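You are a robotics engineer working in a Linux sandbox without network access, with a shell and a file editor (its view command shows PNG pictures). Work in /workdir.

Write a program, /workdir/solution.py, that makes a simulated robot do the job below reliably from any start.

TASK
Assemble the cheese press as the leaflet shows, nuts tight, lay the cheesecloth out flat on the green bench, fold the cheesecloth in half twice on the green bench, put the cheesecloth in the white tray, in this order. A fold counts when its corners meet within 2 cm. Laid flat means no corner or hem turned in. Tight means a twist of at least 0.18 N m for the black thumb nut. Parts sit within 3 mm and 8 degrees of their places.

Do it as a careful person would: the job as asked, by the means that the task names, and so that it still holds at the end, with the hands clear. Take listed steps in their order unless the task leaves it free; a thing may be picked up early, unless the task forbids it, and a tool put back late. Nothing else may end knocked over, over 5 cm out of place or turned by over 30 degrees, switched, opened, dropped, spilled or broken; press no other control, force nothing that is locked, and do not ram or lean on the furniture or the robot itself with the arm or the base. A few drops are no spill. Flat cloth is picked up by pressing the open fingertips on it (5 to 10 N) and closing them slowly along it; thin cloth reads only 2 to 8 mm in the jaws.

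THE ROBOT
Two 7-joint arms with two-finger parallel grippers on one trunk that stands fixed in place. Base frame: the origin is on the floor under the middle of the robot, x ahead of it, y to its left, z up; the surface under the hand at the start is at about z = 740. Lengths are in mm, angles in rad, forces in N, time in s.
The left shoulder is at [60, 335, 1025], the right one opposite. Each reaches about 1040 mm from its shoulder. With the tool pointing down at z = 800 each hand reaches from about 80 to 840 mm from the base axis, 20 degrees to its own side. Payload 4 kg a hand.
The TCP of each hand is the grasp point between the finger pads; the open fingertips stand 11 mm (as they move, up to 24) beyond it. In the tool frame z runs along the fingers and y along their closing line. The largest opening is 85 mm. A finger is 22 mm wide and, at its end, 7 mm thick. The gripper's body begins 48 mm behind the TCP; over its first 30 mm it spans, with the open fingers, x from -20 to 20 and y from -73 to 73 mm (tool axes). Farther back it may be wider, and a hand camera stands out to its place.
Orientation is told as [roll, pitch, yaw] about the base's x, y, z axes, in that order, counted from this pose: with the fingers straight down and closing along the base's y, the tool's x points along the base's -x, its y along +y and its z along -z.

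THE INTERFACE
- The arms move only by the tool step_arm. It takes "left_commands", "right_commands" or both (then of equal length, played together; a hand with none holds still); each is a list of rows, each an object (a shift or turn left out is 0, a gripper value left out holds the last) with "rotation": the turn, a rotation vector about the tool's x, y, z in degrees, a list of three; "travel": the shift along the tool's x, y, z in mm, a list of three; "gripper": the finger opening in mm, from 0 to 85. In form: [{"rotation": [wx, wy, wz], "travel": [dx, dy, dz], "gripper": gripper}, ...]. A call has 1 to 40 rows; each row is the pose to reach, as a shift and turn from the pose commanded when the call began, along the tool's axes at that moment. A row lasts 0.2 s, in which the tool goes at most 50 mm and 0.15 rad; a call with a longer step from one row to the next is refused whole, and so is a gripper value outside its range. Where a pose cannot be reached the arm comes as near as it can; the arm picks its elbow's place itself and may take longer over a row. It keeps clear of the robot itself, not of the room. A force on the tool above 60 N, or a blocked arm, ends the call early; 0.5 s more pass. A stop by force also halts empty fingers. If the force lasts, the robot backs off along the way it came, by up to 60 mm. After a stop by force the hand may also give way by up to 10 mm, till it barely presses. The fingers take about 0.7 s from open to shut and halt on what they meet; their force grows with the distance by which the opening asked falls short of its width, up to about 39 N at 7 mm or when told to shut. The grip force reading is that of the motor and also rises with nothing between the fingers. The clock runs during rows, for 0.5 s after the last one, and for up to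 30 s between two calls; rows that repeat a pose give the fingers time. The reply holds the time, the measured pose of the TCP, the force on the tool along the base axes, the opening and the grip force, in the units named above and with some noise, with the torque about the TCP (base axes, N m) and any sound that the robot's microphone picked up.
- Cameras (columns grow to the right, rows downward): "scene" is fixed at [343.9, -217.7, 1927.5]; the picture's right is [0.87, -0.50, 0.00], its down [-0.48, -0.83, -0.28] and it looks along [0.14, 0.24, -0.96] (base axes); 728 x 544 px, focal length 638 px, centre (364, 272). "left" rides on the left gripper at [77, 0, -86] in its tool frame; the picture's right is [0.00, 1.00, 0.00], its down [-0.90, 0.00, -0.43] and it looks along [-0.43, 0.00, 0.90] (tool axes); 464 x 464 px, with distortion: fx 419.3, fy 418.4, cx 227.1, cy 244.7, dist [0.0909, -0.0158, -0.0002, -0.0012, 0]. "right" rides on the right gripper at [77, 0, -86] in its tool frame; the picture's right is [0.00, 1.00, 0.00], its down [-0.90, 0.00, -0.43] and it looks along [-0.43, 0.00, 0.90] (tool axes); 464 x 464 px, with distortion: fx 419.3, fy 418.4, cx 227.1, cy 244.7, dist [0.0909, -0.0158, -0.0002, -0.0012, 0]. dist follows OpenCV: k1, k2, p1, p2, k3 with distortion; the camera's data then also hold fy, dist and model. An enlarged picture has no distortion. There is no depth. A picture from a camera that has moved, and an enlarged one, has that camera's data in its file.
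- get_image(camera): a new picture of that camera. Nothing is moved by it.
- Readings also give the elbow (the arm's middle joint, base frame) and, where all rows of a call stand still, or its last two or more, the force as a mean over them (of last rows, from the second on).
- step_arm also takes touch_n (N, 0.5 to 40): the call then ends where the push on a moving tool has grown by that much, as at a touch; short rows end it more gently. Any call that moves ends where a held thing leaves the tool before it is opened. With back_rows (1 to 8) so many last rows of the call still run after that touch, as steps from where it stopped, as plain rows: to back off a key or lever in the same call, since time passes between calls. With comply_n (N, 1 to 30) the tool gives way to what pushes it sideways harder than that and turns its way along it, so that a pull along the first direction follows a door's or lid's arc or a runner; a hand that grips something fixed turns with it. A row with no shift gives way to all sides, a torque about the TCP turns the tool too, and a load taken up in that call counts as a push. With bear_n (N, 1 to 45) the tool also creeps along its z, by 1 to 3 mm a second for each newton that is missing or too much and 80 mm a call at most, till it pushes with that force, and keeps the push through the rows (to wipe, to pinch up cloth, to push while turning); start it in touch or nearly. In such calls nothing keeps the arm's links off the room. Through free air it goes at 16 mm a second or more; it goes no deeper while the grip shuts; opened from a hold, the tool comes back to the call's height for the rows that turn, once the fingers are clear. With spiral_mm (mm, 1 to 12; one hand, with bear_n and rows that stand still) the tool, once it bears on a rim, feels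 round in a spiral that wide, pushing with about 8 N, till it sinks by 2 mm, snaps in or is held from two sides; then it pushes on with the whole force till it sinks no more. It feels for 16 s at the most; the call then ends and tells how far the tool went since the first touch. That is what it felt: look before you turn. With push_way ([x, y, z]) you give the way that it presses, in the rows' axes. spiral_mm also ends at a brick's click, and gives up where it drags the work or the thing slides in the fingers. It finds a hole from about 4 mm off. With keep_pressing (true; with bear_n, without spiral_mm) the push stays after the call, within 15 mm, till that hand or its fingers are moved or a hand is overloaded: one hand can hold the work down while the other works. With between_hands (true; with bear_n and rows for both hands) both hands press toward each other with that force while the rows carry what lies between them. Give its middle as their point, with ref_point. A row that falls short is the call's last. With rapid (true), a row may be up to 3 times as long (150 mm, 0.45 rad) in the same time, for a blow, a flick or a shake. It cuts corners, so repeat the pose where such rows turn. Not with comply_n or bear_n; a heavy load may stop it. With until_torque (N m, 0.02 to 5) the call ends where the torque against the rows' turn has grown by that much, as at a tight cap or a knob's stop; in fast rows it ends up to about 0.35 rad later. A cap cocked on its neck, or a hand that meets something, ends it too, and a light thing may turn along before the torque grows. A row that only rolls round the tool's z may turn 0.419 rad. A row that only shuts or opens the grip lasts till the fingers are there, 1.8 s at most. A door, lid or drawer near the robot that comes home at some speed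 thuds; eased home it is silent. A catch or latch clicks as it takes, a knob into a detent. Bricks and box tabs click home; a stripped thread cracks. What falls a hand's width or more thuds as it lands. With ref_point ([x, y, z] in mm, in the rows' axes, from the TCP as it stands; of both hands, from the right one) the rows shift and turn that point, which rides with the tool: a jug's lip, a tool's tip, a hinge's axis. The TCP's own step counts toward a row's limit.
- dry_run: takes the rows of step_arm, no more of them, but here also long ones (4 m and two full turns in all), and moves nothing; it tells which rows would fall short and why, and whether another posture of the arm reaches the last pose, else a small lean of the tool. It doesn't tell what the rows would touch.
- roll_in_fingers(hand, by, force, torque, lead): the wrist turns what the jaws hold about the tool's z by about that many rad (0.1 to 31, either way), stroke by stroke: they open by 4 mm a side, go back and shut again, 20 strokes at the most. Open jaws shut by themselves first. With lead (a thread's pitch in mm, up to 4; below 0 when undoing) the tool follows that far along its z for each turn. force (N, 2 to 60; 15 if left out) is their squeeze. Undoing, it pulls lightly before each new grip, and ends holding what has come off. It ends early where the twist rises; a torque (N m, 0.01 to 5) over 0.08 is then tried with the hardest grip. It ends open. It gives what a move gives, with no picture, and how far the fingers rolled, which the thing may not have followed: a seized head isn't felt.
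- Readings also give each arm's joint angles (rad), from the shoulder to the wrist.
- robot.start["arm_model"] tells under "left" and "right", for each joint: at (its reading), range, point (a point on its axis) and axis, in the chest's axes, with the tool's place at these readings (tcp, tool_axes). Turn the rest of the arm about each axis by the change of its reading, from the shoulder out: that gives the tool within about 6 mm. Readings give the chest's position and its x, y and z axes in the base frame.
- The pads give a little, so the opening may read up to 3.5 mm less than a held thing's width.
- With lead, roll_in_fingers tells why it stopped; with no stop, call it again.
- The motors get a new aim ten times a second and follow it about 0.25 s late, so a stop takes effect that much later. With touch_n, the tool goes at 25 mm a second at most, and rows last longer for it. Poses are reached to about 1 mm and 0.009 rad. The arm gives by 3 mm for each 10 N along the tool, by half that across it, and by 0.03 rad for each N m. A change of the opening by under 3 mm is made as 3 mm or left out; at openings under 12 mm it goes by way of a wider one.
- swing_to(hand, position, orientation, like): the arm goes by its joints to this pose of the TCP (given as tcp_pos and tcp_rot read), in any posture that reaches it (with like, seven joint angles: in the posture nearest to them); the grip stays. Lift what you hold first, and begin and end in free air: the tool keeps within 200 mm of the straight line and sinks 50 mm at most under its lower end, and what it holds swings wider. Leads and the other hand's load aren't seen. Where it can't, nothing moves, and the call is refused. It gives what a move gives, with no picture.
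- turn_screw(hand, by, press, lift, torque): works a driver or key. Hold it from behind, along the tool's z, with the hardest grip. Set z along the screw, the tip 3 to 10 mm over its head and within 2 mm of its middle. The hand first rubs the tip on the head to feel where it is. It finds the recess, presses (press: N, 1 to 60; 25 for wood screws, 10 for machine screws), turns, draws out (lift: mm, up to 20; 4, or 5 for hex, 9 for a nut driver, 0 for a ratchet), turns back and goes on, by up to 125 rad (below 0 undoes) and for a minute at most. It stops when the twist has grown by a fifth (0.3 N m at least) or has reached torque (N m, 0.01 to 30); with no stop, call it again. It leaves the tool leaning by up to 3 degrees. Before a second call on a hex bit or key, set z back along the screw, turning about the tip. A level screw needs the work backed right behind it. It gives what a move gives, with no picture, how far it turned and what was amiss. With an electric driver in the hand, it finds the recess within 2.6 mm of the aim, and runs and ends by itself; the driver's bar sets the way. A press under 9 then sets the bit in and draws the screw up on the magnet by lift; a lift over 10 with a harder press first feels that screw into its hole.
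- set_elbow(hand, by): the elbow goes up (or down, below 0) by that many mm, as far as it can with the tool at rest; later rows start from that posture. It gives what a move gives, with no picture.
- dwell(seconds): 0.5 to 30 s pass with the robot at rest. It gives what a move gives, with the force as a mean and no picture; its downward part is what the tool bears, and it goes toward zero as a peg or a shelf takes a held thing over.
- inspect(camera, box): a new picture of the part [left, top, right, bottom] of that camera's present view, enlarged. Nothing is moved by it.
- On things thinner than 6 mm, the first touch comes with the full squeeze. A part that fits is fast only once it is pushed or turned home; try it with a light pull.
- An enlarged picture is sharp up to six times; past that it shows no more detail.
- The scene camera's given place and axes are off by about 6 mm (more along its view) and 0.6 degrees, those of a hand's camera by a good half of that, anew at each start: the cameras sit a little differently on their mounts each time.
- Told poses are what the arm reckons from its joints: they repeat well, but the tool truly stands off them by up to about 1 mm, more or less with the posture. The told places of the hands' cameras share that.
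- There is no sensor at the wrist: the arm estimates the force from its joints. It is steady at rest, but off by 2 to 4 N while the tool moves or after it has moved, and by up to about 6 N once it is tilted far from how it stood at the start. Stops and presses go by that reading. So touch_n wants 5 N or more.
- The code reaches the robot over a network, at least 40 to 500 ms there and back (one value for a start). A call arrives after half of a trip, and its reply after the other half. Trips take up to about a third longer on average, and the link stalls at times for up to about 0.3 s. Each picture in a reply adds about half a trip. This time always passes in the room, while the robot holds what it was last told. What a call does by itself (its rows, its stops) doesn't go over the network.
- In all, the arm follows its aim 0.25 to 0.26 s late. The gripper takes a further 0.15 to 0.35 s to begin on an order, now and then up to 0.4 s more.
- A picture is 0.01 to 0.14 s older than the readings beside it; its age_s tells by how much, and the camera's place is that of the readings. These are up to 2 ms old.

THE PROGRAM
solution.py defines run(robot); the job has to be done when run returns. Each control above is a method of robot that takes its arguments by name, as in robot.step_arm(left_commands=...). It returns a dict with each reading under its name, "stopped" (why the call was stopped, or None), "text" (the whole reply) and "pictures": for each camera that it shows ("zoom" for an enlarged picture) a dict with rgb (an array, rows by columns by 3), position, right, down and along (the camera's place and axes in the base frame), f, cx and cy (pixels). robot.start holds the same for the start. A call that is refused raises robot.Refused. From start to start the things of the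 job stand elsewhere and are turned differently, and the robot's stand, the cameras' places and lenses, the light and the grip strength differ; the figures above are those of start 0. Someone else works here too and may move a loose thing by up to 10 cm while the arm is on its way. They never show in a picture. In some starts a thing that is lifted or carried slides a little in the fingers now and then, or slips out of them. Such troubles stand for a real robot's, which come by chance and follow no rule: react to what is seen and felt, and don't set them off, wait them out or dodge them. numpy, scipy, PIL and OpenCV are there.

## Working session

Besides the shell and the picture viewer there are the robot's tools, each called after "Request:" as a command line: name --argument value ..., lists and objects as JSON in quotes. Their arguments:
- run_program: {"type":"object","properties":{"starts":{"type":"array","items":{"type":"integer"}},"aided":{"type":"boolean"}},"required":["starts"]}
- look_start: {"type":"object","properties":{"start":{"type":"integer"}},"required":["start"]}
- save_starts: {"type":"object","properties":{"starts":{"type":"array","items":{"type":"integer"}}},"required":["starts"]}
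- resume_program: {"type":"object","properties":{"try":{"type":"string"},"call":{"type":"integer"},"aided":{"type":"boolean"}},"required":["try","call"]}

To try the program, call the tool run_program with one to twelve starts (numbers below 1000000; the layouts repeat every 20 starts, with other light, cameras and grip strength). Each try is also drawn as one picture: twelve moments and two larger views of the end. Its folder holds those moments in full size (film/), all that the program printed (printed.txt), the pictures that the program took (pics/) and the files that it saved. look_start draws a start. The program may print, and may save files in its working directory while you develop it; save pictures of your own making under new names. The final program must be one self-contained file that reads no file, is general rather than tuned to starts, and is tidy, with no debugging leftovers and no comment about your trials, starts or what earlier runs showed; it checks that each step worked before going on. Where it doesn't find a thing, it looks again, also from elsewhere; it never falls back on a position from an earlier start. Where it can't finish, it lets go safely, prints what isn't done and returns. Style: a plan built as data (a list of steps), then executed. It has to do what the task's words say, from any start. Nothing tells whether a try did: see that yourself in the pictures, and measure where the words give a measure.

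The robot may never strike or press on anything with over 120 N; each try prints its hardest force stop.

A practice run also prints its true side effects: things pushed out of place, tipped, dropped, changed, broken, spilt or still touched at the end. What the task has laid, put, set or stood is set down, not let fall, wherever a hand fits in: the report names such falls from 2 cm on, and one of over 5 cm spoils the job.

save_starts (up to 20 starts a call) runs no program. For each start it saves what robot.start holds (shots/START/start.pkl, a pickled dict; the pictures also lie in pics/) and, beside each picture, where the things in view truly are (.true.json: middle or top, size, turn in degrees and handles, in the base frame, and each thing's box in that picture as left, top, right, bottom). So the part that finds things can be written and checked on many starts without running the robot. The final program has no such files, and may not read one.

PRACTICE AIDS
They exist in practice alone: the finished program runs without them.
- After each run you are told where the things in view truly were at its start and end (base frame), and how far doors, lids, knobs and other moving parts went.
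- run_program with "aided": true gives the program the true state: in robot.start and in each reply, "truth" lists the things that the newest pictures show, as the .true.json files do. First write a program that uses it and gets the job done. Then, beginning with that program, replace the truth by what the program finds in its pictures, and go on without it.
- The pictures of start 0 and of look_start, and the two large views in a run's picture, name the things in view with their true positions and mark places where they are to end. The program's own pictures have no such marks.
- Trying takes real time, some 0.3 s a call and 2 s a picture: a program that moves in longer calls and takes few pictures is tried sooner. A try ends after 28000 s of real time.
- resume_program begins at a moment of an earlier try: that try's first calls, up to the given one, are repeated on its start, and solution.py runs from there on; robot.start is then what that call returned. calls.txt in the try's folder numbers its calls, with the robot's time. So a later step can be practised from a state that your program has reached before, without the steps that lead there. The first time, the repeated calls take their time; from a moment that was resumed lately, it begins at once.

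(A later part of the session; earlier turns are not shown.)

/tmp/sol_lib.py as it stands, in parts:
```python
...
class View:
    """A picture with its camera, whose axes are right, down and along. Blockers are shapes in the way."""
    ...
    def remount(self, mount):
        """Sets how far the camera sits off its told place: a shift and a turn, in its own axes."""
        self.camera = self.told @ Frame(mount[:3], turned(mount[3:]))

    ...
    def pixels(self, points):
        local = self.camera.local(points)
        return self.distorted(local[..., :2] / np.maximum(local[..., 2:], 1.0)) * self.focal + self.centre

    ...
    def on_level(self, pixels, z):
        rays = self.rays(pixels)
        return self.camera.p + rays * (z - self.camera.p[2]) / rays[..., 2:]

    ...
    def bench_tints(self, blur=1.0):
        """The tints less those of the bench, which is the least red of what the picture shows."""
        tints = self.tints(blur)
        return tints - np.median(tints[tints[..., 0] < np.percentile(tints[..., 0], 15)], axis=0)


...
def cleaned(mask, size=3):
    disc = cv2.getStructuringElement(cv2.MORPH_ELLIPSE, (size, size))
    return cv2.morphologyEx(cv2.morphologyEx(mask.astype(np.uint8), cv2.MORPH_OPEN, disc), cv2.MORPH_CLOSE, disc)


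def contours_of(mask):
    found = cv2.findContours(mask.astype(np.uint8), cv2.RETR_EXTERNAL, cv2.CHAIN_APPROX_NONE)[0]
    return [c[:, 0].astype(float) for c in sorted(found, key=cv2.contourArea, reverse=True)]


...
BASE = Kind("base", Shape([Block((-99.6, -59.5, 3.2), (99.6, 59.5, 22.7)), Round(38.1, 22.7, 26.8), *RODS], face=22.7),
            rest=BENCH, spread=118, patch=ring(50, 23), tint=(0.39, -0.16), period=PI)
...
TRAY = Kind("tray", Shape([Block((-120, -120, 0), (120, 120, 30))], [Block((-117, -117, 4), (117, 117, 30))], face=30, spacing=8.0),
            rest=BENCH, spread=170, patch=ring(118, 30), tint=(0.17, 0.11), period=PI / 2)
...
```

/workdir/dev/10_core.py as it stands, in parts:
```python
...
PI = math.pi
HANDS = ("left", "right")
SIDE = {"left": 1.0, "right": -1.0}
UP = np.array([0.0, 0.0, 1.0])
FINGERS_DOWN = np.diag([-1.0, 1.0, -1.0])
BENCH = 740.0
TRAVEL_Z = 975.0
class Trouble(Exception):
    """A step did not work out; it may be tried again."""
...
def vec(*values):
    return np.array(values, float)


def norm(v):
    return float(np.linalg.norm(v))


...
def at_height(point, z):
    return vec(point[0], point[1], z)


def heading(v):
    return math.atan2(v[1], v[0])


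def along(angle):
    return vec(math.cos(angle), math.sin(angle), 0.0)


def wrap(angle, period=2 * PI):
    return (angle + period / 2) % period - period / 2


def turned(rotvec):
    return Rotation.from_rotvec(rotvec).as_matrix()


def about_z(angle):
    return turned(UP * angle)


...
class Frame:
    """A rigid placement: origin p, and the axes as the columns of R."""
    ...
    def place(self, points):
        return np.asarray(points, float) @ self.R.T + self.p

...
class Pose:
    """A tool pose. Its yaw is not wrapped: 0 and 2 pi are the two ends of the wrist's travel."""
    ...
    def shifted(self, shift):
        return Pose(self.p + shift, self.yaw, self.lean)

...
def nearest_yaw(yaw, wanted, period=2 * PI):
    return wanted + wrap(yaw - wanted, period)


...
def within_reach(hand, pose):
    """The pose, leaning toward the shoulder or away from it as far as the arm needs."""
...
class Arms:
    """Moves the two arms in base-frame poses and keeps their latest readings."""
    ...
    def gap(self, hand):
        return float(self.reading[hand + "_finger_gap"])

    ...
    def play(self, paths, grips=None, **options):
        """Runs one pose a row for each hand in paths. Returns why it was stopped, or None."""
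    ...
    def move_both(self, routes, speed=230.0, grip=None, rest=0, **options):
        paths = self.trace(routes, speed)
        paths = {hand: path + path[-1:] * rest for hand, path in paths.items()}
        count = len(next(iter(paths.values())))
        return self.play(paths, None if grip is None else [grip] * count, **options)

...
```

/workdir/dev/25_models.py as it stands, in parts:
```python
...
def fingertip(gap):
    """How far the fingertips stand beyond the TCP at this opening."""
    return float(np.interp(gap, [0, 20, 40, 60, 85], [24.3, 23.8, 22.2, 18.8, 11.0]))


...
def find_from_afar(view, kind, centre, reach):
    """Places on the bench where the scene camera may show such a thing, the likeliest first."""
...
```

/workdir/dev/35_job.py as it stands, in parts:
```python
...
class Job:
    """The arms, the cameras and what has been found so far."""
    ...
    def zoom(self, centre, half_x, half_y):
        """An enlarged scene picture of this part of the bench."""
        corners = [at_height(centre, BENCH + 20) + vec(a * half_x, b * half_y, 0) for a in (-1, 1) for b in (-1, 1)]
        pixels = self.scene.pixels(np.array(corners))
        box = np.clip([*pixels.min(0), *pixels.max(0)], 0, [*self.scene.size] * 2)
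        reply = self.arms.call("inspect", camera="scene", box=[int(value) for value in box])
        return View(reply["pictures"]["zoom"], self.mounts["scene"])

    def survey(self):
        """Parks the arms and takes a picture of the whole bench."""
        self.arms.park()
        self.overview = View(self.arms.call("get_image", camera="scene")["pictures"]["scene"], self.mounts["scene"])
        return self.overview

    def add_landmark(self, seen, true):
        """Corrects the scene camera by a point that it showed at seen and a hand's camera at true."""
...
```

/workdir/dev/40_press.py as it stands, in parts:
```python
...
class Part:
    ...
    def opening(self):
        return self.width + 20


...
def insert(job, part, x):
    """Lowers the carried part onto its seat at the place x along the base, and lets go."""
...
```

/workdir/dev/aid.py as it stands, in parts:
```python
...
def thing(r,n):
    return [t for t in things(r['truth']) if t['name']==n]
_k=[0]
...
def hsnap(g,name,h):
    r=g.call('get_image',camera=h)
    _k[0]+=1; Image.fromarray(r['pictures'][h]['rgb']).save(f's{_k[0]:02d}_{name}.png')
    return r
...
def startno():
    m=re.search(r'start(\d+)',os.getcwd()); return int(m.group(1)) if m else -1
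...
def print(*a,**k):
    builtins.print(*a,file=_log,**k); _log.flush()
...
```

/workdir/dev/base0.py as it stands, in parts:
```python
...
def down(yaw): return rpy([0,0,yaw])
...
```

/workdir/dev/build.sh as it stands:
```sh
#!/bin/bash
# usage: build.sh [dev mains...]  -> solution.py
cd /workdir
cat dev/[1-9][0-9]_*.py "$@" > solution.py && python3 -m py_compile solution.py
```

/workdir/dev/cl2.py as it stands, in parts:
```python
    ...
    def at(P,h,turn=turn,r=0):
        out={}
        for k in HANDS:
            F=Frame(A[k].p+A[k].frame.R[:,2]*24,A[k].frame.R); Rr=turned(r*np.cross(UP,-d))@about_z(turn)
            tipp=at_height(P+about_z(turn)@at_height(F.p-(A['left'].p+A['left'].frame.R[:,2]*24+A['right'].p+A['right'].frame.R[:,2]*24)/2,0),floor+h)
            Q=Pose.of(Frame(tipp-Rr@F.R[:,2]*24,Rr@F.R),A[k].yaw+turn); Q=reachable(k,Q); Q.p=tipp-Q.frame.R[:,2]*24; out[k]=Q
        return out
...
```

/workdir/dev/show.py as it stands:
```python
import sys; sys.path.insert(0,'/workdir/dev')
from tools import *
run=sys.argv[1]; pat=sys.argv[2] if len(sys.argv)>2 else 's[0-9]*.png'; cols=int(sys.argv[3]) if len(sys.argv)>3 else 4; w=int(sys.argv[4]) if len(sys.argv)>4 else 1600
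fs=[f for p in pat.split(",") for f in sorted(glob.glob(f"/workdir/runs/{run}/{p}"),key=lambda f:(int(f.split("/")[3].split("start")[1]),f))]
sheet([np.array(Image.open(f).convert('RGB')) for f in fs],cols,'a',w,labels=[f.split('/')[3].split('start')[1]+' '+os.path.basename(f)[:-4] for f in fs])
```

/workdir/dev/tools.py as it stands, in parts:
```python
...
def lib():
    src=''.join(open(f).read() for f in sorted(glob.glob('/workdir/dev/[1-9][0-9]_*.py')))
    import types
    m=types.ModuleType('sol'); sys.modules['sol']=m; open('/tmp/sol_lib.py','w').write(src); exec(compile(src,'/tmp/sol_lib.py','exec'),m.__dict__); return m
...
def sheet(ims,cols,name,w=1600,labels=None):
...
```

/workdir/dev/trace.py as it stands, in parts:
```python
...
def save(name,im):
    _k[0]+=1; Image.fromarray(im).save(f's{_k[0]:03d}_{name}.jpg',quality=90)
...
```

```bash
cd /workdir; cat > dev/50_cloth.py <<'E'


# ---------------------------------------------------------------- the cloth: seeing it

CLOTH = 310.0
CLOTH_TOP = BENCH + 3
CORNERS = ((1, -1), (1, 1), (-1, 1), (-1, -1))


@dataclass
class Sheet:
    """The cloth from above: its outline, and the rectangle that fits it, with x about away from the robot."""
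    outline: np.ndarray
    frame: Frame
    size: np.ndarray

    @staticmethod
    def of(outline):
        yaw = wrap(math.radians(cv2.minAreaRect(outline[:, :2].astype(np.float32))[2]), PI / 2)
        frame = Frame(outline.mean(axis=0), about_z(yaw))
        for _ in range(3):
            local, turns, ends = frame.local(outline), [], []
            for axis in (0, 1):
                across = local[:, 1 - axis]
                middle = np.abs(across) < 0.8 * np.percentile(np.abs(across), 90)
                for side in (-1, 1):
                    edge = middle & (local[:, axis] * side > 0)
                    slope, end = np.polyfit(across[edge], local[edge, axis], 1)
                    turns.append((slope if axis else -slope, edge.sum()))
                    ends.append(end)
            ends = np.reshape(ends, (2, 2))
            turn = np.average([turn for turn, _ in turns], weights=[count ** 2.0 for _, count in turns])
            frame = frame @ Frame(vec(*ends.mean(axis=1), 0), about_z(turn))
        return Sheet(outline, frame, ends[:, 1] - ends[:, 0])

    @property
    def corners(self):
        """Far right, far left, near left and near right."""
        local = self.frame.local(self.outline)[:, :2]
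        return self.outline[[np.argmax(local @ signs) for signs in CORNERS]]

    @property
    def area(self):
        return cv2.contourArea(self.outline[:, :2].astype(np.float32))

    def span(self, axis, place):
        """The two ends of the cloth along one of its axes, on the line that is this far from its middle."""
        local = self.frame.local(self.outline)
        strip = np.abs(local[:, 1 - axis] - place) < 15
        return [self.frame.place(local[strip & (local[:, axis] * side > 0)].mean(axis=0)) for side in (-1, 1)]


def cloth_mask(view):
    tints = view.bench_tints(1.2)
    return cleaned((tints[..., 1] < -0.15) & (-tints[..., 1] > 0.62 * tints[..., 0]), 5)


def cloth_outline(view):
    for contour in contours_of(cloth_mask(view))[:1]:
        outline = view.on_level(contour, CLOTH_TOP)
        if cv2.contourArea(outline[:, :2].astype(np.float32)) > 0.1 * CLOTH ** 2:
            return outline
    raise Trouble("the cloth was not found")


def see_cloth(job):
    rough = cloth_outline(job.survey())
    low, high = rough.min(axis=0), rough.max(axis=0)
    return Sheet.of(cloth_outline(job.zoom((low + high) / 2, *((high - low)[:2] / 2 + 30))))


# ---------------------------------------------------------------- the cloth: holding it

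TIP = fingertip(0)


def tips_at(hand, point, yaw, lean=np.zeros(3)):
    """The pose in which the shut fingertips are at the point, leaning more if the arm needs that."""
    lean = within_reach(hand, Pose(point + turned(lean) @ UP * TIP, yaw, lean)).lean
    return Pose(point + turned(lean) @ UP * TIP, yaw, lean)


def by_hand(*stages):
    """Turns a list of poses for both hands into a route for each."""
    return {hand: [stage[hand] for stage in stages] for hand in stages[0]}


def raise_hands(job, height):
    arms = job.arms
    arms.move_both({hand: [within_reach(hand, arms.aim[hand].at(max(height, arms.aim[hand].p[2])))] for hand in HANDS})


def pinch(job, poses, opening, force, sweeps=None, step=6):
    """Presses the open fingers on the cloth and shuts them slowly.

    A hand with a sweep moves that way meanwhile, so that one finger stays put and the other scoops an edge up.
    """
    arms = job.arms
    touch = {}
    for hand, pose in poses.items():
        lean = norm(pose.lean)
        touch[hand] = pose.shifted(UP * (11 * math.sin(lean) - (TIP - fingertip(opening)) * math.cos(lean)))
    arms.move_both({hand: [pose.shifted(UP * rise) for rise in (40, 8, 4, 1)] for hand, pose in touch.items()}, grip=opening)
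    arms.play({hand: [arms.aim[hand]] * 4 for hand in poses}, bear_n=force)
    gaps = [*np.linspace(opening, 14, math.ceil((opening - 14) / step) + 1)[1:], 0, 0, 0, 0]
    arms.play({hand: [arms.aim[hand].shifted((sweeps[hand] if sweeps else 0) * (opening - gap) / 2) for gap in gaps]
               for hand in poses}, gaps, bear_n=force)


def check_holding(job):
    for hand in HANDS:
        if not 1.2 < job.arms.gap(hand) < 16:
            raise Trouble(f"the {hand} hand does not hold the cloth")


def open_along(job, ways, opening):
    """Opens the fingers while each hand moves its way by half the opening."""
    arms = job.arms
    gaps = [*np.linspace(14, opening, math.ceil((opening - 14) / 8) + 1), opening]
    arms.play({hand: [arms.aim[hand].shifted(way * gap / 2) for gap in gaps] for hand, way in ways.items()}, gaps)


# ---------------------------------------------------------------- the cloth: laying it out

CORNER_OPENING = 38.0
HEM_HALF = CLOTH / 2 - CORNER_OPENING + 2


def take_near_corners(job, sheet):
    """Scoops the two near corners up from the sides."""
    corners = dict(zip(HANDS, sheet.corners[2:]))
    hem = heading(corners["left"] - corners["right"]) - PI / 2
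    poses, sweeps = {}, {}
    for hand, skew in zip(HANDS, (0.2, 0.0)):
        sweeps[hand] = along(hem + skew - SIDE[hand] * PI / 2)
        spot = corners[hand] + along(hem + skew) * 4 + sweeps[hand] * (CORNER_OPENING / 2 - 2)
        poses[hand] = tips_at(hand, at_height(spot, BENCH), nearest_yaw(hem + skew + PI, PI))
    job.arms.move_both({hand: [pose.at(TRAVEL_Z)] for hand, pose in poses.items()}, grip=CORNER_OPENING)
    pinch(job, poses, CORNER_OPENING, 7, sweeps)
    check_holding(job)


def spread_on(job, lane):
    """Lets the held cloth hang out, and draws it onto the lane from its far end."""
    def hem(x, z, lean=0.0, half=HEM_HALF):
        return {hand: tips_at(hand, lane.place(vec(x, half * SIDE[hand], z)), PI + lane.yaw, lane.R @ vec(0, -lean, 0))
                for hand in HANDS}

    arms = job.arms
    near = lane.local(arms.aim["left"].p + arms.aim["right"].p - lane.p)[0] / 2
    arms.move_both({hand: [arms.aim[hand].at(800)] for hand in HANDS}, speed=100)
    arms.move_both(by_hand(hem(near + 40, 135, half=HEM_HALF - 5), hem(40, 320), hem(200, 320, 0.2)), speed=200, rest=1)
    check_holding(job)
    arms.move_both(by_hand(hem(200, 296, 0.2), hem(-20, 46), hem(-70, 13), hem(-121, 11)), speed=150, rest=1)
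    arms.move_both(by_hand(hem(-126, 3)), speed=80)
    open_along(job, {hand: lane.R[:, 1] * SIDE[hand] for hand in HANDS}, 46)
    arms.play({hand: [arms.aim[hand].shifted(lane.R[:, 0] * -way) for way in (0, 0, 5, 10, 15, 20, 25)] for hand in HANDS}, bear_n=3)


# ---------------------------------------------------------------- the cloth: folding it

@dataclass
class Hold:
    """How the hands hold a crease: how far each is from its middle and leans outward, and how they face."""
    half: float
    splay: dict
    facing: dict

    def poses(self, middle, angle, roll=0.0):
        """Both hands' poses on a crease that runs at this angle from the right hand to the left, rolled about it."""
        poses = {}
        for hand in HANDS:
            out, yaw = along(angle) * SIDE[hand], angle + self.facing[hand]
            turn = turned(along(angle) * roll) @ turned(np.cross(UP, out) * self.splay[hand]) @ about_z(yaw) @ FINGERS_DOWN
            level = Pose.of(Frame(middle, turn), yaw)
            poses[hand] = tips_at(hand, middle + out * self.half, level.yaw, level.lean)
        return poses


WIDE = Hold(122, {"left": 0.0, "right": 0.0}, {"left": 0.0, "right": PI})
NARROW = Hold(50, {"left": 0.3, "right": 0.2}, {"left": 0.0, "right": 0.0})


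def lift_by_crease(job, hold, middle, angle, opening, force, step=6):
    """Pinches the cloth across a line and lifts it till both halves hang down."""
    arms = job.arms
    poses = hold.poses(middle, angle)
    outside = {hand: pose.shifted(along(angle) * 50 * SIDE[hand]) for hand, pose in poses.items()}
    arms.move_both({hand: [within_reach(hand, outside[hand].at(960)), poses[hand].at(860)] for hand in HANDS}, grip=opening)
    pinch(job, poses, opening, force, step=step)
    check_holding(job)
    arms.move_both(by_hand(*(hold.poses(at_height(middle, BENCH + z), angle) for z in (25, 190))), speed=130)
    check_holding(job)


def lay_down(job, hold, end, angle, way, drag=50, roll=0.55, height=8, opening=30, clear=10):
    """Draws the hanging cloth down, hems first, till its crease is at end. way is +1 or -1 for the side it comes from."""
    ahead = along(angle - way * PI / 2)

    def crease(back, z, share=0.0):
        return hold.poses(end - ahead * back + UP * z, angle, way * roll * share)

    arms, length = job.arms, CLOTH / 2 - 10
    arms.move_both(by_hand(crease(length + drag, 190)), speed=130, rest=2)
    check_holding(job)
    arms.move_both(by_hand(crease(length + drag, length + 15), crease(20 + 0.6 * drag, 45, 0.7),
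                           crease(12, height + 4, 1), crease(0, height, 1)), speed=120, rest=1)
    open_along(job, dict.fromkeys(HANDS, ahead + UP * math.sin(roll)), opening)
    arms.move_both({hand: [arms.aim[hand].shifted(ahead * clear), within_reach(hand, arms.aim[hand].shifted(ahead * (clear + 10) + UP * 30))]
                    for hand in HANDS}, speed=100)
E
cat > dev/cdev.py <<'E'
def cheat_calibrate(job):
    T=job.arms.reading
    v=job.survey(); T=job.arms.reading if 'truth' in job.arms.reading else job.arms.robot.start
    for kind,name,pts in((BASE,'cheese press base',[vec(x,0,23) for x in(-72,72)]),(TRAY,'white tray',[vec(x,0,30) for x in(-110,110)])):
        t=thing(job.arms.robot.start,name)[0]; seen=find_from_afar(v,kind,vec(*t['centre']),60)[0]
        true=Frame(at_height(t['centre'],BENCH),about_z(nearest_yaw(math.radians(t['yaw']),seen.yaw,kind.period)))
        job.scene.remount(np.zeros(6)); px=[job.scene.pixels(seen.place(p)) for p in pts]
        for p,u in zip(pts,px):
            job.scene.remount(job.mounts['scene']); job.add_landmark(job.scene.on_level(u,true.place(p)[2]),true.place(p))
        v.remount(np.zeros(6))
    return true
LAST=[None]
_call2=Arms.call
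def _keepreply(self,name,**k):
    r=_call2(self,name,**k)
    if r.get('pictures') and 'truth' in r: LAST[0]=r
    return r
Arms.call=_keepreply
_zoom=Job.zoom
def _z(self,*a):
    v=_zoom(self,*a); _k[0]+=1; Image.fromarray(v.rgb).save(f's{_k[0]:02d}_z.png'); return v
Job.zoom=_z
def truecorners():
    c=thing(LAST[0],'cheesecloth'); return np.array(c[0]['own_corners']) if c else np.zeros((4,3))
def spreadof(K): return round(max(norm((a-b)[:2]) for a in K for b in K))
def I(v): return np.rint(v).astype(int).tolist()
def gaps(job): return [job.arms.gap(h) for h in HANDS]
_ch=check_holding
def check_holding(job):
    print(' g',*gaps(job)); _ch(job)
E
cat > dev/main_c12.py <<'E'
def run(robot):
    job=Job(robot); g=job.arms; n=startno(); v=(n//20-1)%7
    op,F,half,step=[(40,10,50,6),(40,16,50,6),(50,10,50,6),(50,16,50,6),(46,24,50,6),(40,10,60,6),(46,10,50,3)][v]
    print('V',op,F,half,step); NARROW.half=half
    tray=cheat_calibrate(job)
    try:
        s=see_cloth(job); print('err0',I((s.corners-truecorners())[2:,:2].ravel()))
        lane=Frame(vec(490,27,BENCH))
        take_near_corners(job,s); spread_on(job,lane)
        s=see_cloth(job); K=truecorners(); print('flat',I(s.frame.p[:2]),I(s.size),round(s.frame.yaw,2),round(s.area/310**2,2),'K',I(s.frame.local(K)[:,:2].ravel()))
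        l,r=(np.mean(s.span(0,y),axis=0) for y in(122,-122)); a=heading(l-r)
        lift_by_crease(job,WIDE,at_height((l+r)/2,BENCH+2),a,40,7)
        lay_down(job,WIDE,lane.place(vec(65,0,0)),PI/2,1)
        s=see_cloth(job); K=truecorners(); print('F1',I(s.size),'miss',I((K[0]-K[3])[:2]),I((K[1]-K[2])[:2]))
        nr,fr=(np.mean(s.span(1,x),axis=0) for x in(-50,50)); a=PI+s.frame.yaw
        lift_by_crease(job,NARROW,at_height((nr+fr)/2,BENCH+4),a,op,F,step)
        for h in HANDS: hsnap(g,'hang'+h,h)
        lay_down(job,NARROW,lane.place(vec(0,-65,0)),PI,-1)
        s=see_cloth(job); K=truecorners(); print('F2',I(s.size),'SPREAD',spreadof(K),I((K-K.mean(0))[:,:2].ravel()))
        a=PI+s.frame.yaw
        lift_by_crease(job,NARROW,at_height(s.frame.place(vec(0,-s.size[1]/2+16,0)),BENCH+6),a,op,F,step)
        hsnap(g,'hang3','left')
        ty=wrap(tray.yaw,PI/2)
        lay_down(job,NARROW,at_height(tray.p+along(ty+PI/2)*66,744),PI+ty,1,drag=20,roll=.45,opening=24,clear=3)
        s=see_cloth(job); K=truecorners(); print('TRAY',I(s.size),'SPREAD',spreadof(K),I((K-K.mean(0))[:,:2].ravel()))
    except Trouble as t: print('TROUBLE',t); job.survey()
E
dev/build.sh dev/aid.py dev/cdev.py dev/main_c12.py; cat > dev/cs.sh <<'E'
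#!/bin/bash
for d in $(ls -d /workdir/runs/$1* | sort -V); do echo "## $(basename $d) $(grep -v '   cloth' $d/log.txt | grep -v 'stops so far[^|]*$' | cut -c1-${2:-130} | tr '\n' ';' | sed 's/  */ /g; s/, /,/g') $(grep -A12 Traceback $d/printed.txt | tail -4)"; done
E
python3 - <<'E'
import sys; sys.path.insert(0,'/workdir/dev')
from tools import *
S=lib()
for n in range(20):
    st=pickle.load(open(f'/workdir/shots/{n}/start.pkl','rb'))
    v=S.View(st['pictures']['scene']); 
    try: s=S.Sheet.of(S.cloth_outline(v)); print(n,s.size.round(),round(s.frame.yaw,2),end=' | ')
    except Exception as e: print(n,e)
E
```

```text
0 the cloth was not found
1 [245. 189.] -0.21 | 2 [245. 206.] -0.07 | 3 [140. 142.] -0.21 | 4 [212. 172.] 0.16 | 5 [227. 203.] -0.16 | 6 [229. 201.] -0.01 | 7 [231. 205.] 0.2 | 8 [230. 208.] -0.11 | 9 [150. 169.] 0.39 | 10 [229. 203.] -0.2 | 11 [238. 210.] 0.24 | 12 [243. 200.] 0.16 | 13 [198. 145.] 0.6 | 14 [229. 188.] -0.06 | 15 [237. 173.] 0.2 | 16 [191. 152.] -0.02 | 17 [225. 207.] -0.04 | 18 [239. 203.] 0.2 | 19 [232. 183.] 0.25 | 
```

Request:
run_program --starts '[35,55,75,95,115,135,155]' --aided true

```text
start 35: the program ran to its end; ended at 150 s after 57 calls; force stops 0; side effects: none; picture: runs/026_start35/film.png
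truly, at the start (base frame, mm): cheese press base middle [602.0, 333.0, 810.0], turned 13.0 degrees; cheese hoop middle [368.0, 473.0, 775.0], turned 126.0 degrees; wooden follower middle [390.0, 350.0, 784.0], turned -90.0 degrees; press bar middle [280.0, 410.0, 766.0], turned -90.0 degrees; black thumb nut middle [455.0, 239.0, 753.0], turned 79.0 degrees; black thumb nut middle [401.0, 242.0, 757.0], turned 103.0 degrees; cheesecloth middle [404.0, 48.0, 749.0], its own corners [[528.0, -50.0, 741.0], [552.0, 120.0, 741.0], [261.0, 140.0, 741.0], [279.0, -79.0, 741.0]], 58% lying open; green bench top [613.0, -70.0, 740.0], turned -90.0 degrees; cloth tray top [527.0, -281.0, 744.0], turned -94.0 degrees; white tray middle [527.0, -281.0, 755.0], turned -94.0 degrees; press parts board middle [350.0, 375.0, 748.0], turned -90.0 degrees; cheese press leaflet middle [881.0, 36.0, 873.0], turned -95.0 degrees
truly, at the end (base frame, mm): cheese press base middle [602.0, 333.0, 810.0], turned 13.0 degrees; cheese hoop middle [368.0, 473.0, 775.0], turned 126.0 degrees; wooden follower middle [390.0, 350.0, 784.0], turned -90.0 degrees; press bar middle [280.0, 410.0, 766.0], turned -90.0 degrees; black thumb nut middle [455.0, 239.0, 753.0], turned 79.0 degrees; black thumb nut middle [401.0, 242.0, 757.0], turned 103.0 degrees; cheesecloth middle [523.0, -267.0, 757.0], its own corners [[608.0, -343.0, 752.0], [513.0, -257.0, 745.0], [429.0, -323.0, 755.0], [468.0, -339.0, 745.0]], 28% lying open; green bench top [613.0, -70.0, 740.0], turned -90.0 degrees; cloth tray top [527.0, -281.0, 744.0], turned -94.0 degrees; press parts board middle [350.0, 375.0, 748.0], turned -90.0 degrees

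start 55: the program ran to its end; ended at 164 s after 57 calls; force stops 0; side effects: none; picture: runs/026_start55/film.png
truly, at the start (base frame, mm): cheese press base middle [602.0, 333.0, 810.0], turned 13.0 degrees; cheese hoop middle [368.0, 473.0, 775.0], turned 126.0 degrees; wooden follower middle [390.0, 350.0, 784.0], turned -90.0 degrees; press bar middle [280.0, 410.0, 766.0], turned -90.0 degrees; black thumb nut middle [455.0, 240.0, 753.0], turned 79.0 degrees; black thumb nut middle [401.0, 242.0, 757.0], turned 103.0 degrees; cheesecloth middle [404.0, 48.0, 749.0], its own corners [[528.0, -50.0, 741.0], [552.0, 120.0, 741.0], [261.0, 140.0, 741.0], [279.0, -79.0, 741.0]], 58% lying open; green bench top [613.0, -70.0, 740.0], turned -90.0 degrees; cloth tray top [527.0, -281.0, 744.0], turned -94.0 degrees; white tray middle [527.0, -281.0, 755.0], turned -94.0 degrees; press parts board middle [350.0, 375.0, 748.0], turned -90.0 degrees
truly, at the end (base frame, mm): cheese press base middle [602.0, 333.0, 810.0], turned 13.0 degrees; cheese hoop middle [368.0, 473.0, 775.0], turned 126.0 degrees; wooden follower middle [390.0, 350.0, 784.0], turned -90.0 degrees; press bar middle [280.0, 410.0, 766.0], turned -90.0 degrees; black thumb nut middle [455.0, 240.0, 753.0], turned 79.0 degrees; black thumb nut middle [401.0, 242.0, 757.0], turned 103.0 degrees; cheesecloth middle [532.0, -271.0, 756.0], its own corners [[498.0, -287.0, 744.0], [561.0, -291.0, 744.0], [426.0, -250.0, 754.0], [491.0, -316.0, 747.0]], 27% lying open; green bench top [613.0, -70.0, 740.0], turned -90.0 degrees; cloth tray top [528.0, -270.0, 744.0], turned -94.0 degrees; press parts board middle [350.0, 375.0, 748.0], turned -90.0 degrees

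start 75: the program ran to its end; ended at 129 s after 57 calls; force stops 0; side effects: none; picture: runs/026_start75/film.png
truly, at the start (base frame, mm): cheese press base middle [602.0, 333.0, 810.0], turned 13.0 degrees; cheese hoop middle [368.0, 473.0, 775.0], turned 126.0 degrees; wooden follower middle [390.0, 350.0, 784.0], turned -90.0 degrees; press bar middle [280.0, 410.0, 766.0], turned -90.0 degrees; black thumb nut middle [455.0, 239.0, 753.0], turned 79.0 degrees; black thumb nut middle [401.0, 242.0, 757.0], turned 103.0 degrees; cheesecloth middle [404.0, 48.0, 749.0], its own corners [[528.0, -50.0, 741.0], [552.0, 120.0, 741.0], [261.0, 140.0, 741.0], [279.0, -79.0, 741.0]], 58% lying open; green bench top [613.0, -70.0, 740.0], turned -90.0 degrees; cloth tray top [527.0, -281.0, 744.0], turned -94.0 degrees; press parts board middle [350.0, 375.0, 748.0], turned -90.0 degrees; white tray middle [527.0, -281.0, 755.0], turned -94.0 degrees
truly, at the end (base frame, mm): cheese press base middle [602.0, 333.0, 810.0], turned 13.0 degrees; cheese hoop middle [368.0, 473.0, 775.0], turned 126.0 degrees; wooden follower middle [390.0, 350.0, 784.0], turned -90.0 degrees; press bar middle [280.0, 410.0, 766.0], turned -90.0 degrees; black thumb nut middle [455.0, 239.0, 753.0], turned 79.0 degrees; black thumb nut middle [401.0, 242.0, 757.0], turned 103.0 degrees; cheesecloth middle [519.0, -257.0, 747.0], its own corners [[436.0, -337.0, 745.0], [461.0, -324.0, 744.0], [441.0, -306.0, 745.0], [435.0, -303.0, 748.0]], 28% lying open; green bench top [613.0, -70.0, 740.0], turned -90.0 degrees; cloth tray top [525.0, -270.0, 744.0], turned -95.0 degrees; press parts board middle [350.0, 375.0, 748.0], turned -90.0 degrees

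start 95: the program ran to its end; ended at 156 s after 57 calls; force stops 0; side effects: none; picture: runs/026_start95/film.png
truly, at the start (base frame, mm): cheese press base middle [602.0, 333.0, 810.0], turned 13.0 degrees; cheese hoop middle [368.0, 473.0, 775.0], turned 126.0 degrees; wooden follower middle [390.0, 350.0, 784.0], turned -90.0 degrees; press bar middle [280.0, 410.0, 766.0], turned -90.0 degrees; black thumb nut middle [455.0, 240.0, 753.0], turned 79.0 degrees; black thumb nut middle [401.0, 242.0, 757.0], turned 103.0 degrees; cheesecloth middle [404.0, 48.0, 749.0], its own corners [[528.0, -50.0, 741.0], [552.0, 120.0, 741.0], [261.0, 140.0, 741.0], [279.0, -79.0, 741.0]], 58% lying open; green bench top [613.0, -70.0, 740.0], turned -90.0 degrees; cloth tray top [527.0, -281.0, 744.0], turned -94.0 degrees; press parts board middle [350.0, 375.0, 748.0], turned -90.0 degrees; white tray middle [527.0, -281.0, 755.0], turned -94.0 degrees
truly, at the end (base frame, mm): cheese press base middle [602.0, 333.0, 810.0], turned 13.0 degrees; cheese hoop middle [368.0, 473.0, 775.0], turned 126.0 degrees; wooden follower middle [390.0, 350.0, 784.0], turned -90.0 degrees; press bar middle [280.0, 410.0, 766.0], turned -90.0 degrees; black thumb nut middle [455.0, 240.0, 753.0], turned 79.0 degrees; black thumb nut middle [401.0, 242.0, 757.0], turned 103.0 degrees; cheesecloth middle [523.0, -256.0, 749.0], its own corners [[432.0, -332.0, 745.0], [461.0, -337.0, 745.0], [446.0, -295.0, 745.0], [440.0, -329.0, 746.0]], 28% lying open; green bench top [613.0, -70.0, 740.0], turned -90.0 degrees; cloth tray top [520.0, -268.0, 744.0], turned -97.0 degrees; press parts board middle [350.0, 375.0, 748.0], turned -90.0 degrees

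start 115: the program ran to its end; ended at 151 s after 50 calls; force stops 0; side effects: cheesecloth is still touched; picture: runs/026_start115/film.png
truly, at the start (base frame, mm): cheese press base middle [602.0, 333.0, 810.0], turned 13.0 degrees; cheese hoop middle [368.0, 473.0, 775.0], turned 126.0 degrees; wooden follower middle [390.0, 350.0, 784.0], turned -90.0 degrees; press bar middle [280.0, 410.0, 766.0], turned -90.0 degrees; black thumb nut middle [455.0, 240.0, 753.0], turned 79.0 degrees; black thumb nut middle [401.0, 242.0, 757.0], turned 103.0 degrees; cheesecloth middle [404.0, 48.0, 749.0], its own corners [[528.0, -50.0, 741.0], [552.0, 120.0, 741.0], [261.0, 140.0, 741.0], [279.0, -79.0, 741.0]], 58% lying open; green bench top [613.0, -70.0, 740.0], turned -90.0 degrees; cloth tray top [527.0, -281.0, 744.0], turned -94.0 degrees; press parts board middle [350.0, 375.0, 748.0], turned -90.0 degrees; white tray middle [527.0, -281.0, 755.0], turned -94.0 degrees
truly, at the end (base frame, mm): cheese press base middle [602.0, 333.0, 810.0], turned 13.0 degrees; wooden follower middle [390.0, 350.0, 784.0], turned -90.0 degrees; press bar middle [280.0, 410.0, 766.0], turned -90.0 degrees; black thumb nut middle [455.0, 240.0, 753.0], turned 79.0 degrees; cheesecloth middle [507.0, -35.0, 778.0], its own corners [[478.0, 61.0, 741.0], [469.0, 51.0, 741.0], [424.0, 4.0, 741.0], [439.0, -19.0, 752.0]], 21% lying open; green bench top [613.0, -70.0, 740.0], turned -90.0 degrees; cloth tray top [527.0, -281.0, 744.0], turned -94.0 degrees; white tray middle [527.0, -281.0, 755.0], turned -94.0 degrees; cheese press leaflet middle [881.0, 37.0, 873.0], turned -95.0 degrees; press parts board middle [350.0, 375.0, 748.0], turned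 -90.0 degrees

start 135: the program ran to its end; ended at 93 s after 36 calls; force stops 0; side effects: none; picture: runs/026_start135/film.png
truly, at the start (base frame, mm): cheese press base middle [602.0, 333.0, 810.0], turned 13.0 degrees; cheese hoop middle [368.0, 473.0, 775.0], turned 126.0 degrees; wooden follower middle [390.0, 350.0, 784.0], turned -90.0 degrees; press bar middle [280.0, 410.0, 766.0], turned -90.0 degrees; black thumb nut middle [455.0, 239.0, 753.0], turned 79.0 degrees; black thumb nut middle [401.0, 242.0, 757.0], turned 103.0 degrees; cheesecloth middle [404.0, 48.0, 749.0], its own corners [[528.0, -50.0, 741.0], [552.0, 120.0, 741.0], [261.0, 140.0, 741.0], [279.0, -79.0, 741.0]], 58% lying open; green bench top [613.0, -70.0, 740.0], turned -90.0 degrees; cloth tray top [527.0, -281.0, 744.0], turned -94.0 degrees; press parts board middle [350.0, 375.0, 748.0], turned -90.0 degrees; white tray middle [527.0, -281.0, 755.0], turned -94.0 degrees
truly, at the end (base frame, mm): cheese press base middle [602.0, 333.0, 810.0], turned 13.0 degrees; cheese hoop middle [368.0, 473.0, 775.0], turned 126.0 degrees; wooden follower middle [390.0, 350.0, 784.0], turned -90.0 degrees; press bar middle [280.0, 410.0, 766.0], turned -90.0 degrees; black thumb nut middle [455.0, 239.0, 753.0], turned 79.0 degrees; black thumb nut middle [401.0, 242.0, 757.0], turned 103.0 degrees; cheesecloth middle [499.0, 24.0, 744.0], its own corners [[423.0, -131.0, 741.0], [406.0, 148.0, 742.0], [436.0, 176.0, 741.0], [439.0, -101.0, 742.0]], 49% lying open; green bench top [613.0, -70.0, 740.0], turned -90.0 degrees; cloth tray top [527.0, -281.0, 744.0], turned -94.0 degrees; cheese press leaflet middle [881.0, 36.0, 873.0], turned -95.0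 degrees; white tray middle [527.0, -281.0, 755.0], turned -94.0 degrees; press parts board middle [350.0, 375.0, 748.0], turned -90.0 degrees

start 155: the program ran to its end; ended at 138 s after 57 calls; force stops 0; side effects: none; picture: runs/026_start155/film.png
truly, at the start (base frame, mm): cheese press base middle [602.0, 333.0, 810.0], turned 13.0 degrees; cheese hoop middle [368.0, 473.0, 775.0], turned 126.0 degrees; wooden follower middle [390.0, 350.0, 784.0], turned -90.0 degrees; press bar middle [280.0, 410.0, 766.0], turned -90.0 degrees; black thumb nut middle [455.0, 239.0, 753.0], turned 79.0 degrees; black thumb nut middle [401.0, 242.0, 757.0], turned 103.0 degrees; cheesecloth middle [404.0, 48.0, 749.0], its own corners [[528.0, -50.0, 741.0], [552.0, 120.0, 741.0], [261.0, 140.0, 741.0], [279.0, -79.0, 741.0]], 58% lying open; green bench top [613.0, -70.0, 740.0], turned -90.0 degrees; cloth tray top [527.0, -281.0, 744.0], turned -94.0 degrees; press parts board middle [350.0, 375.0, 748.0], turned -90.0 degrees; white tray middle [527.0, -281.0, 755.0], turned -94.0 degrees
truly, at the end (base frame, mm): cheese press base middle [602.0, 333.0, 810.0], turned 13.0 degrees; cheese hoop middle [368.0, 473.0, 775.0], turned 126.0 degrees; wooden follower middle [390.0, 350.0, 784.0], turned -90.0 degrees; press bar middle [280.0, 410.0, 766.0], turned -90.0 degrees; black thumb nut middle [455.0, 239.0, 753.0], turned 79.0 degrees; black thumb nut middle [401.0, 242.0, 757.0], turned 103.0 degrees; cheesecloth middle [527.0, -266.0, 755.0], its own corners [[544.0, -287.0, 745.0], [560.0, -279.0, 744.0], [412.0, -242.0, 762.0], [418.0, -211.0, 747.0]], 26% lying open; green bench top [613.0, -70.0, 740.0], turned -90.0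 degrees; cloth tray top [526.0, -278.0, 744.0], turned -94.0 degrees; press parts board middle [350.0, 375.0, 748.0], turned -90.0 degrees
```

```bash
cd /workdir; dev/cs.sh 026
```

```text
## 026_start35 V 40 10 50 6;err0 [0,-3,1,0]; g 2.3 2.0; g 2.3 2.0;flat [490,24] [310,306] -0.06 0.99 K [164,-156,155,152,-158,143,-135,-148]; g 4.1 2.9; g 2.0 2.0; g 2.0 2.0;F1 [158,318] miss [-6,-10] [1,-4]; g 6.4 10.7; g 2.0 9.6; g 2.0 9.6;F2 [197,140] SPREAD 176 [41,-10,95,45,-72,-12,-63,-23]; g 5.2 4.3; #49 step_arm: left hand out of reach,approached as far as the arm can: row 6 (row 6: the arm would meet the other arm; short by; q [0.88,0.66,0.01,1.47,0.33,0.94,-1.39] [0.35,1.17,-0.86,0.56,0.68,1.78,-0.44]; g 4.3 1.7; g 4.3 1.7;TRAY [192,120] SPREAD 180 [104,-28,8,58,-76,-8,-36,-24]; 
## 026_start55 V 40 16 50 6;err0 [1,-1,0,2]; g 3.2 2.0; g 2.0 2.0;flat [491,23] [310,306] -0.06 0.99 K [164,-157,154,151,-162,144,-135,-149]; g 5.2 2.0; g 2.0 2.0; g 2.0 2.0;F1 [157,321] miss [0,-17] [-3,-31]; g 6.8 2.8; g 2.0 2.0; g 2.0 2.0;F2 [155,167] SPREAD 84 [15,-20,42,26,-40,8,-17,-14]; g 3.2 2.4; g 2.0 2.0; g 2.0 2.0;TRAY [147,165] SPREAD 141 [4,-1,67,-5,-68,36,-3,-30]; 
## 026_start75 V 50 10 50 6;err0 [1,-1,0,1]; g 1.6 2.0; g 1.6 2.0;flat [491,25] [311,307] -0.05 0.99 K [163,-156,156,152,-161,146,-147,-152]; g 2.0 1.6; g 2.0 1.6; g 2.0 1.6;F1 [158,318] miss [-3,-11] [1,-7]; g 8.0 7.2; g 2.8 2.4; g 2.8 2.4;F2 [160,161] SPREAD 37 [0,9,5,11,1,5,-5,-25]; g 2.8 2.8; g 2.8 2.8; g 2.8 2.8;TRAY [155,165] SPREAD 34 [-7,-20,18,-6,-2,12,-8,14]; 
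## 026_start95 V 50 16 50 6;err0 [2,-1,1,1]; g 1.6 1.9; g 1.6 1.9;flat [493,27] [311,305] -0.02 0.99 K [163,-156,156,151,-161,147,-142,-146]; g 1.9 1.6; g 1.9 1.6; g 1.9 1.6;F1 [159,318] miss [-4,-13] [0,-8]; g 7.3 10.5; g 2.7 9.7; g 2.7 9.7;F2 [164,157] SPREAD 35 [-8,10,7,10,6,4,-6,-24]; g 3.2 2.4; g 2.7 1.9; g 2.7 1.9;TRAY [161,164] SPREAD 45 [-13,-9,16,-14,1,28,-5,-6]; 
## 026_start115 V 46 24 50 6;err0 [0,-2,-1,1]; g 3.6 1.9; g 2.4 1.9;flat [492,23] [310,306] -0.05 0.99 K [162,-156,156,153,-159,146,-147,-150]; g 1.9 4.3; g 1.9 1.9; g 1.9 1.9;F1 [159,317] miss [-3,-12] [2,-8]; g 7.2 3.6; g 1.9 2.9; g 1.9 2.9;F2 [155,172] SPREAD 81 [20,3,25,33,-27,0,-19,-35]; g 50.4 5.5;TROUBLE the left hand does not hold the cloth; #49 step_arm: stopped in row 3 (left hand): the held thing left the tool; 
## 026_start135 V 40 10 60 6;err0 [1,-1,-1,1]; g 2.4 2.4; g 2.0 2.4;flat [492,26] [311,307] -0.04 0.99 K [162,-155,156,152,-159,146,-146,-152]; g 2.4 2.0; g 1.5 2.0; g 1.5 2.0;F1 [153,329] miss [-3,-42] [-37,-33]; g 0.0 4.1;TROUBLE the left hand does not hold the cloth; #35 step_arm: stopped in row 3 (left hand): the held thing left the tool; 
## 026_start155 V 46 10 50 3;err0 [0,-2,-1,1]; g 4.0 3.6; g 2.3 2.1;flat [492,23] [312,308] -0.05 1.0 K [163,-156,157,154,-161,147,-146,-150]; g 2.1 4.4; g 2.1 2.1; g 2.1 2.1;F1 [158,324] miss [2,-18] [-19,-18]; g 6.7 10.7; g 2.1 10.5; g 2.1 10.5;F2 [150,189] SPREAD 172 [53,-12,65,56,-57,16,-61,-61]; g 7.1 1.7; g 3.1 1.7; g 3.1 1.7;TRAY [149,147] SPREAD 157 [60,-32,76,-24,-72,13,-66,44]; 
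```

```bash
cd /workdir; ls runs/026_start35; python3 dev/show.py '026_start*' 's02*,s03*,s04*,s05*,s06*' 7 1960
```

```text
calls.txt
film
film.png
log.txt
pics
printed.txt
s01_z.png
s02_z.png
s03_z.png
s04_hangleft.png
s05_hangright.png
s06_z.png
s07_hang3.png
s08_z.png
solution.py
```

View /workdir/v/a.png

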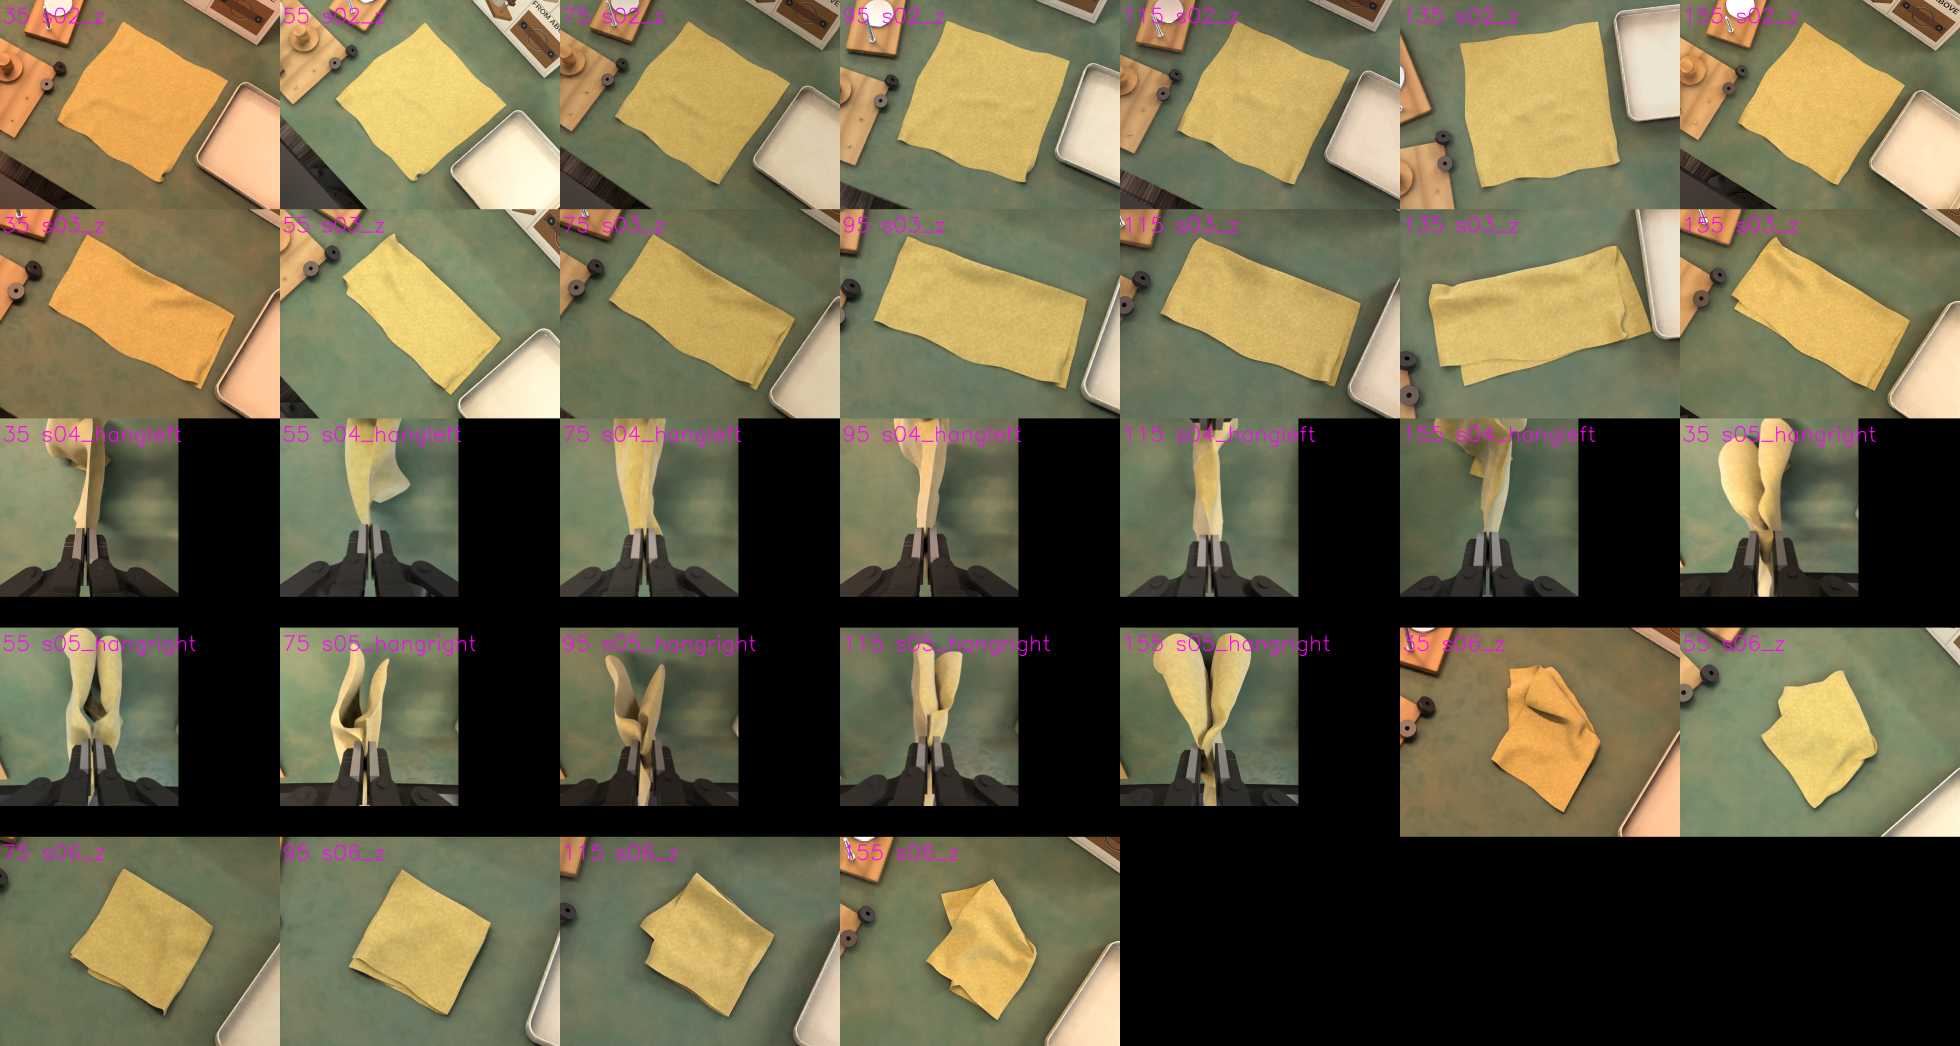

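```bash
cd /workdir; grep -h "open 0.9[5-9]\|open 1" runs/0*/log.txt -H | awk -F: '{print $1,$2}' | sed 's/runs.//; s/.log.txt//' | awk '{n=$1; sub(/.*start/,"",n); if (c[n%20]++<2) print}' | head -20; python3 dev/show.py '026_start[79]5' 's02*,s03*,s06*' 3 1950
```

```text
008_start115    cloth [[563, -151, 741], [601, 158, 741], [290, 181, 741], [266, -111, 741]] top 752.0 open 0.95
008_start135    cloth [[577, -140, 741], [599, 169, 741], [287, 180, 741], [273, -104, 741]] top 755.0 open 0.96
```

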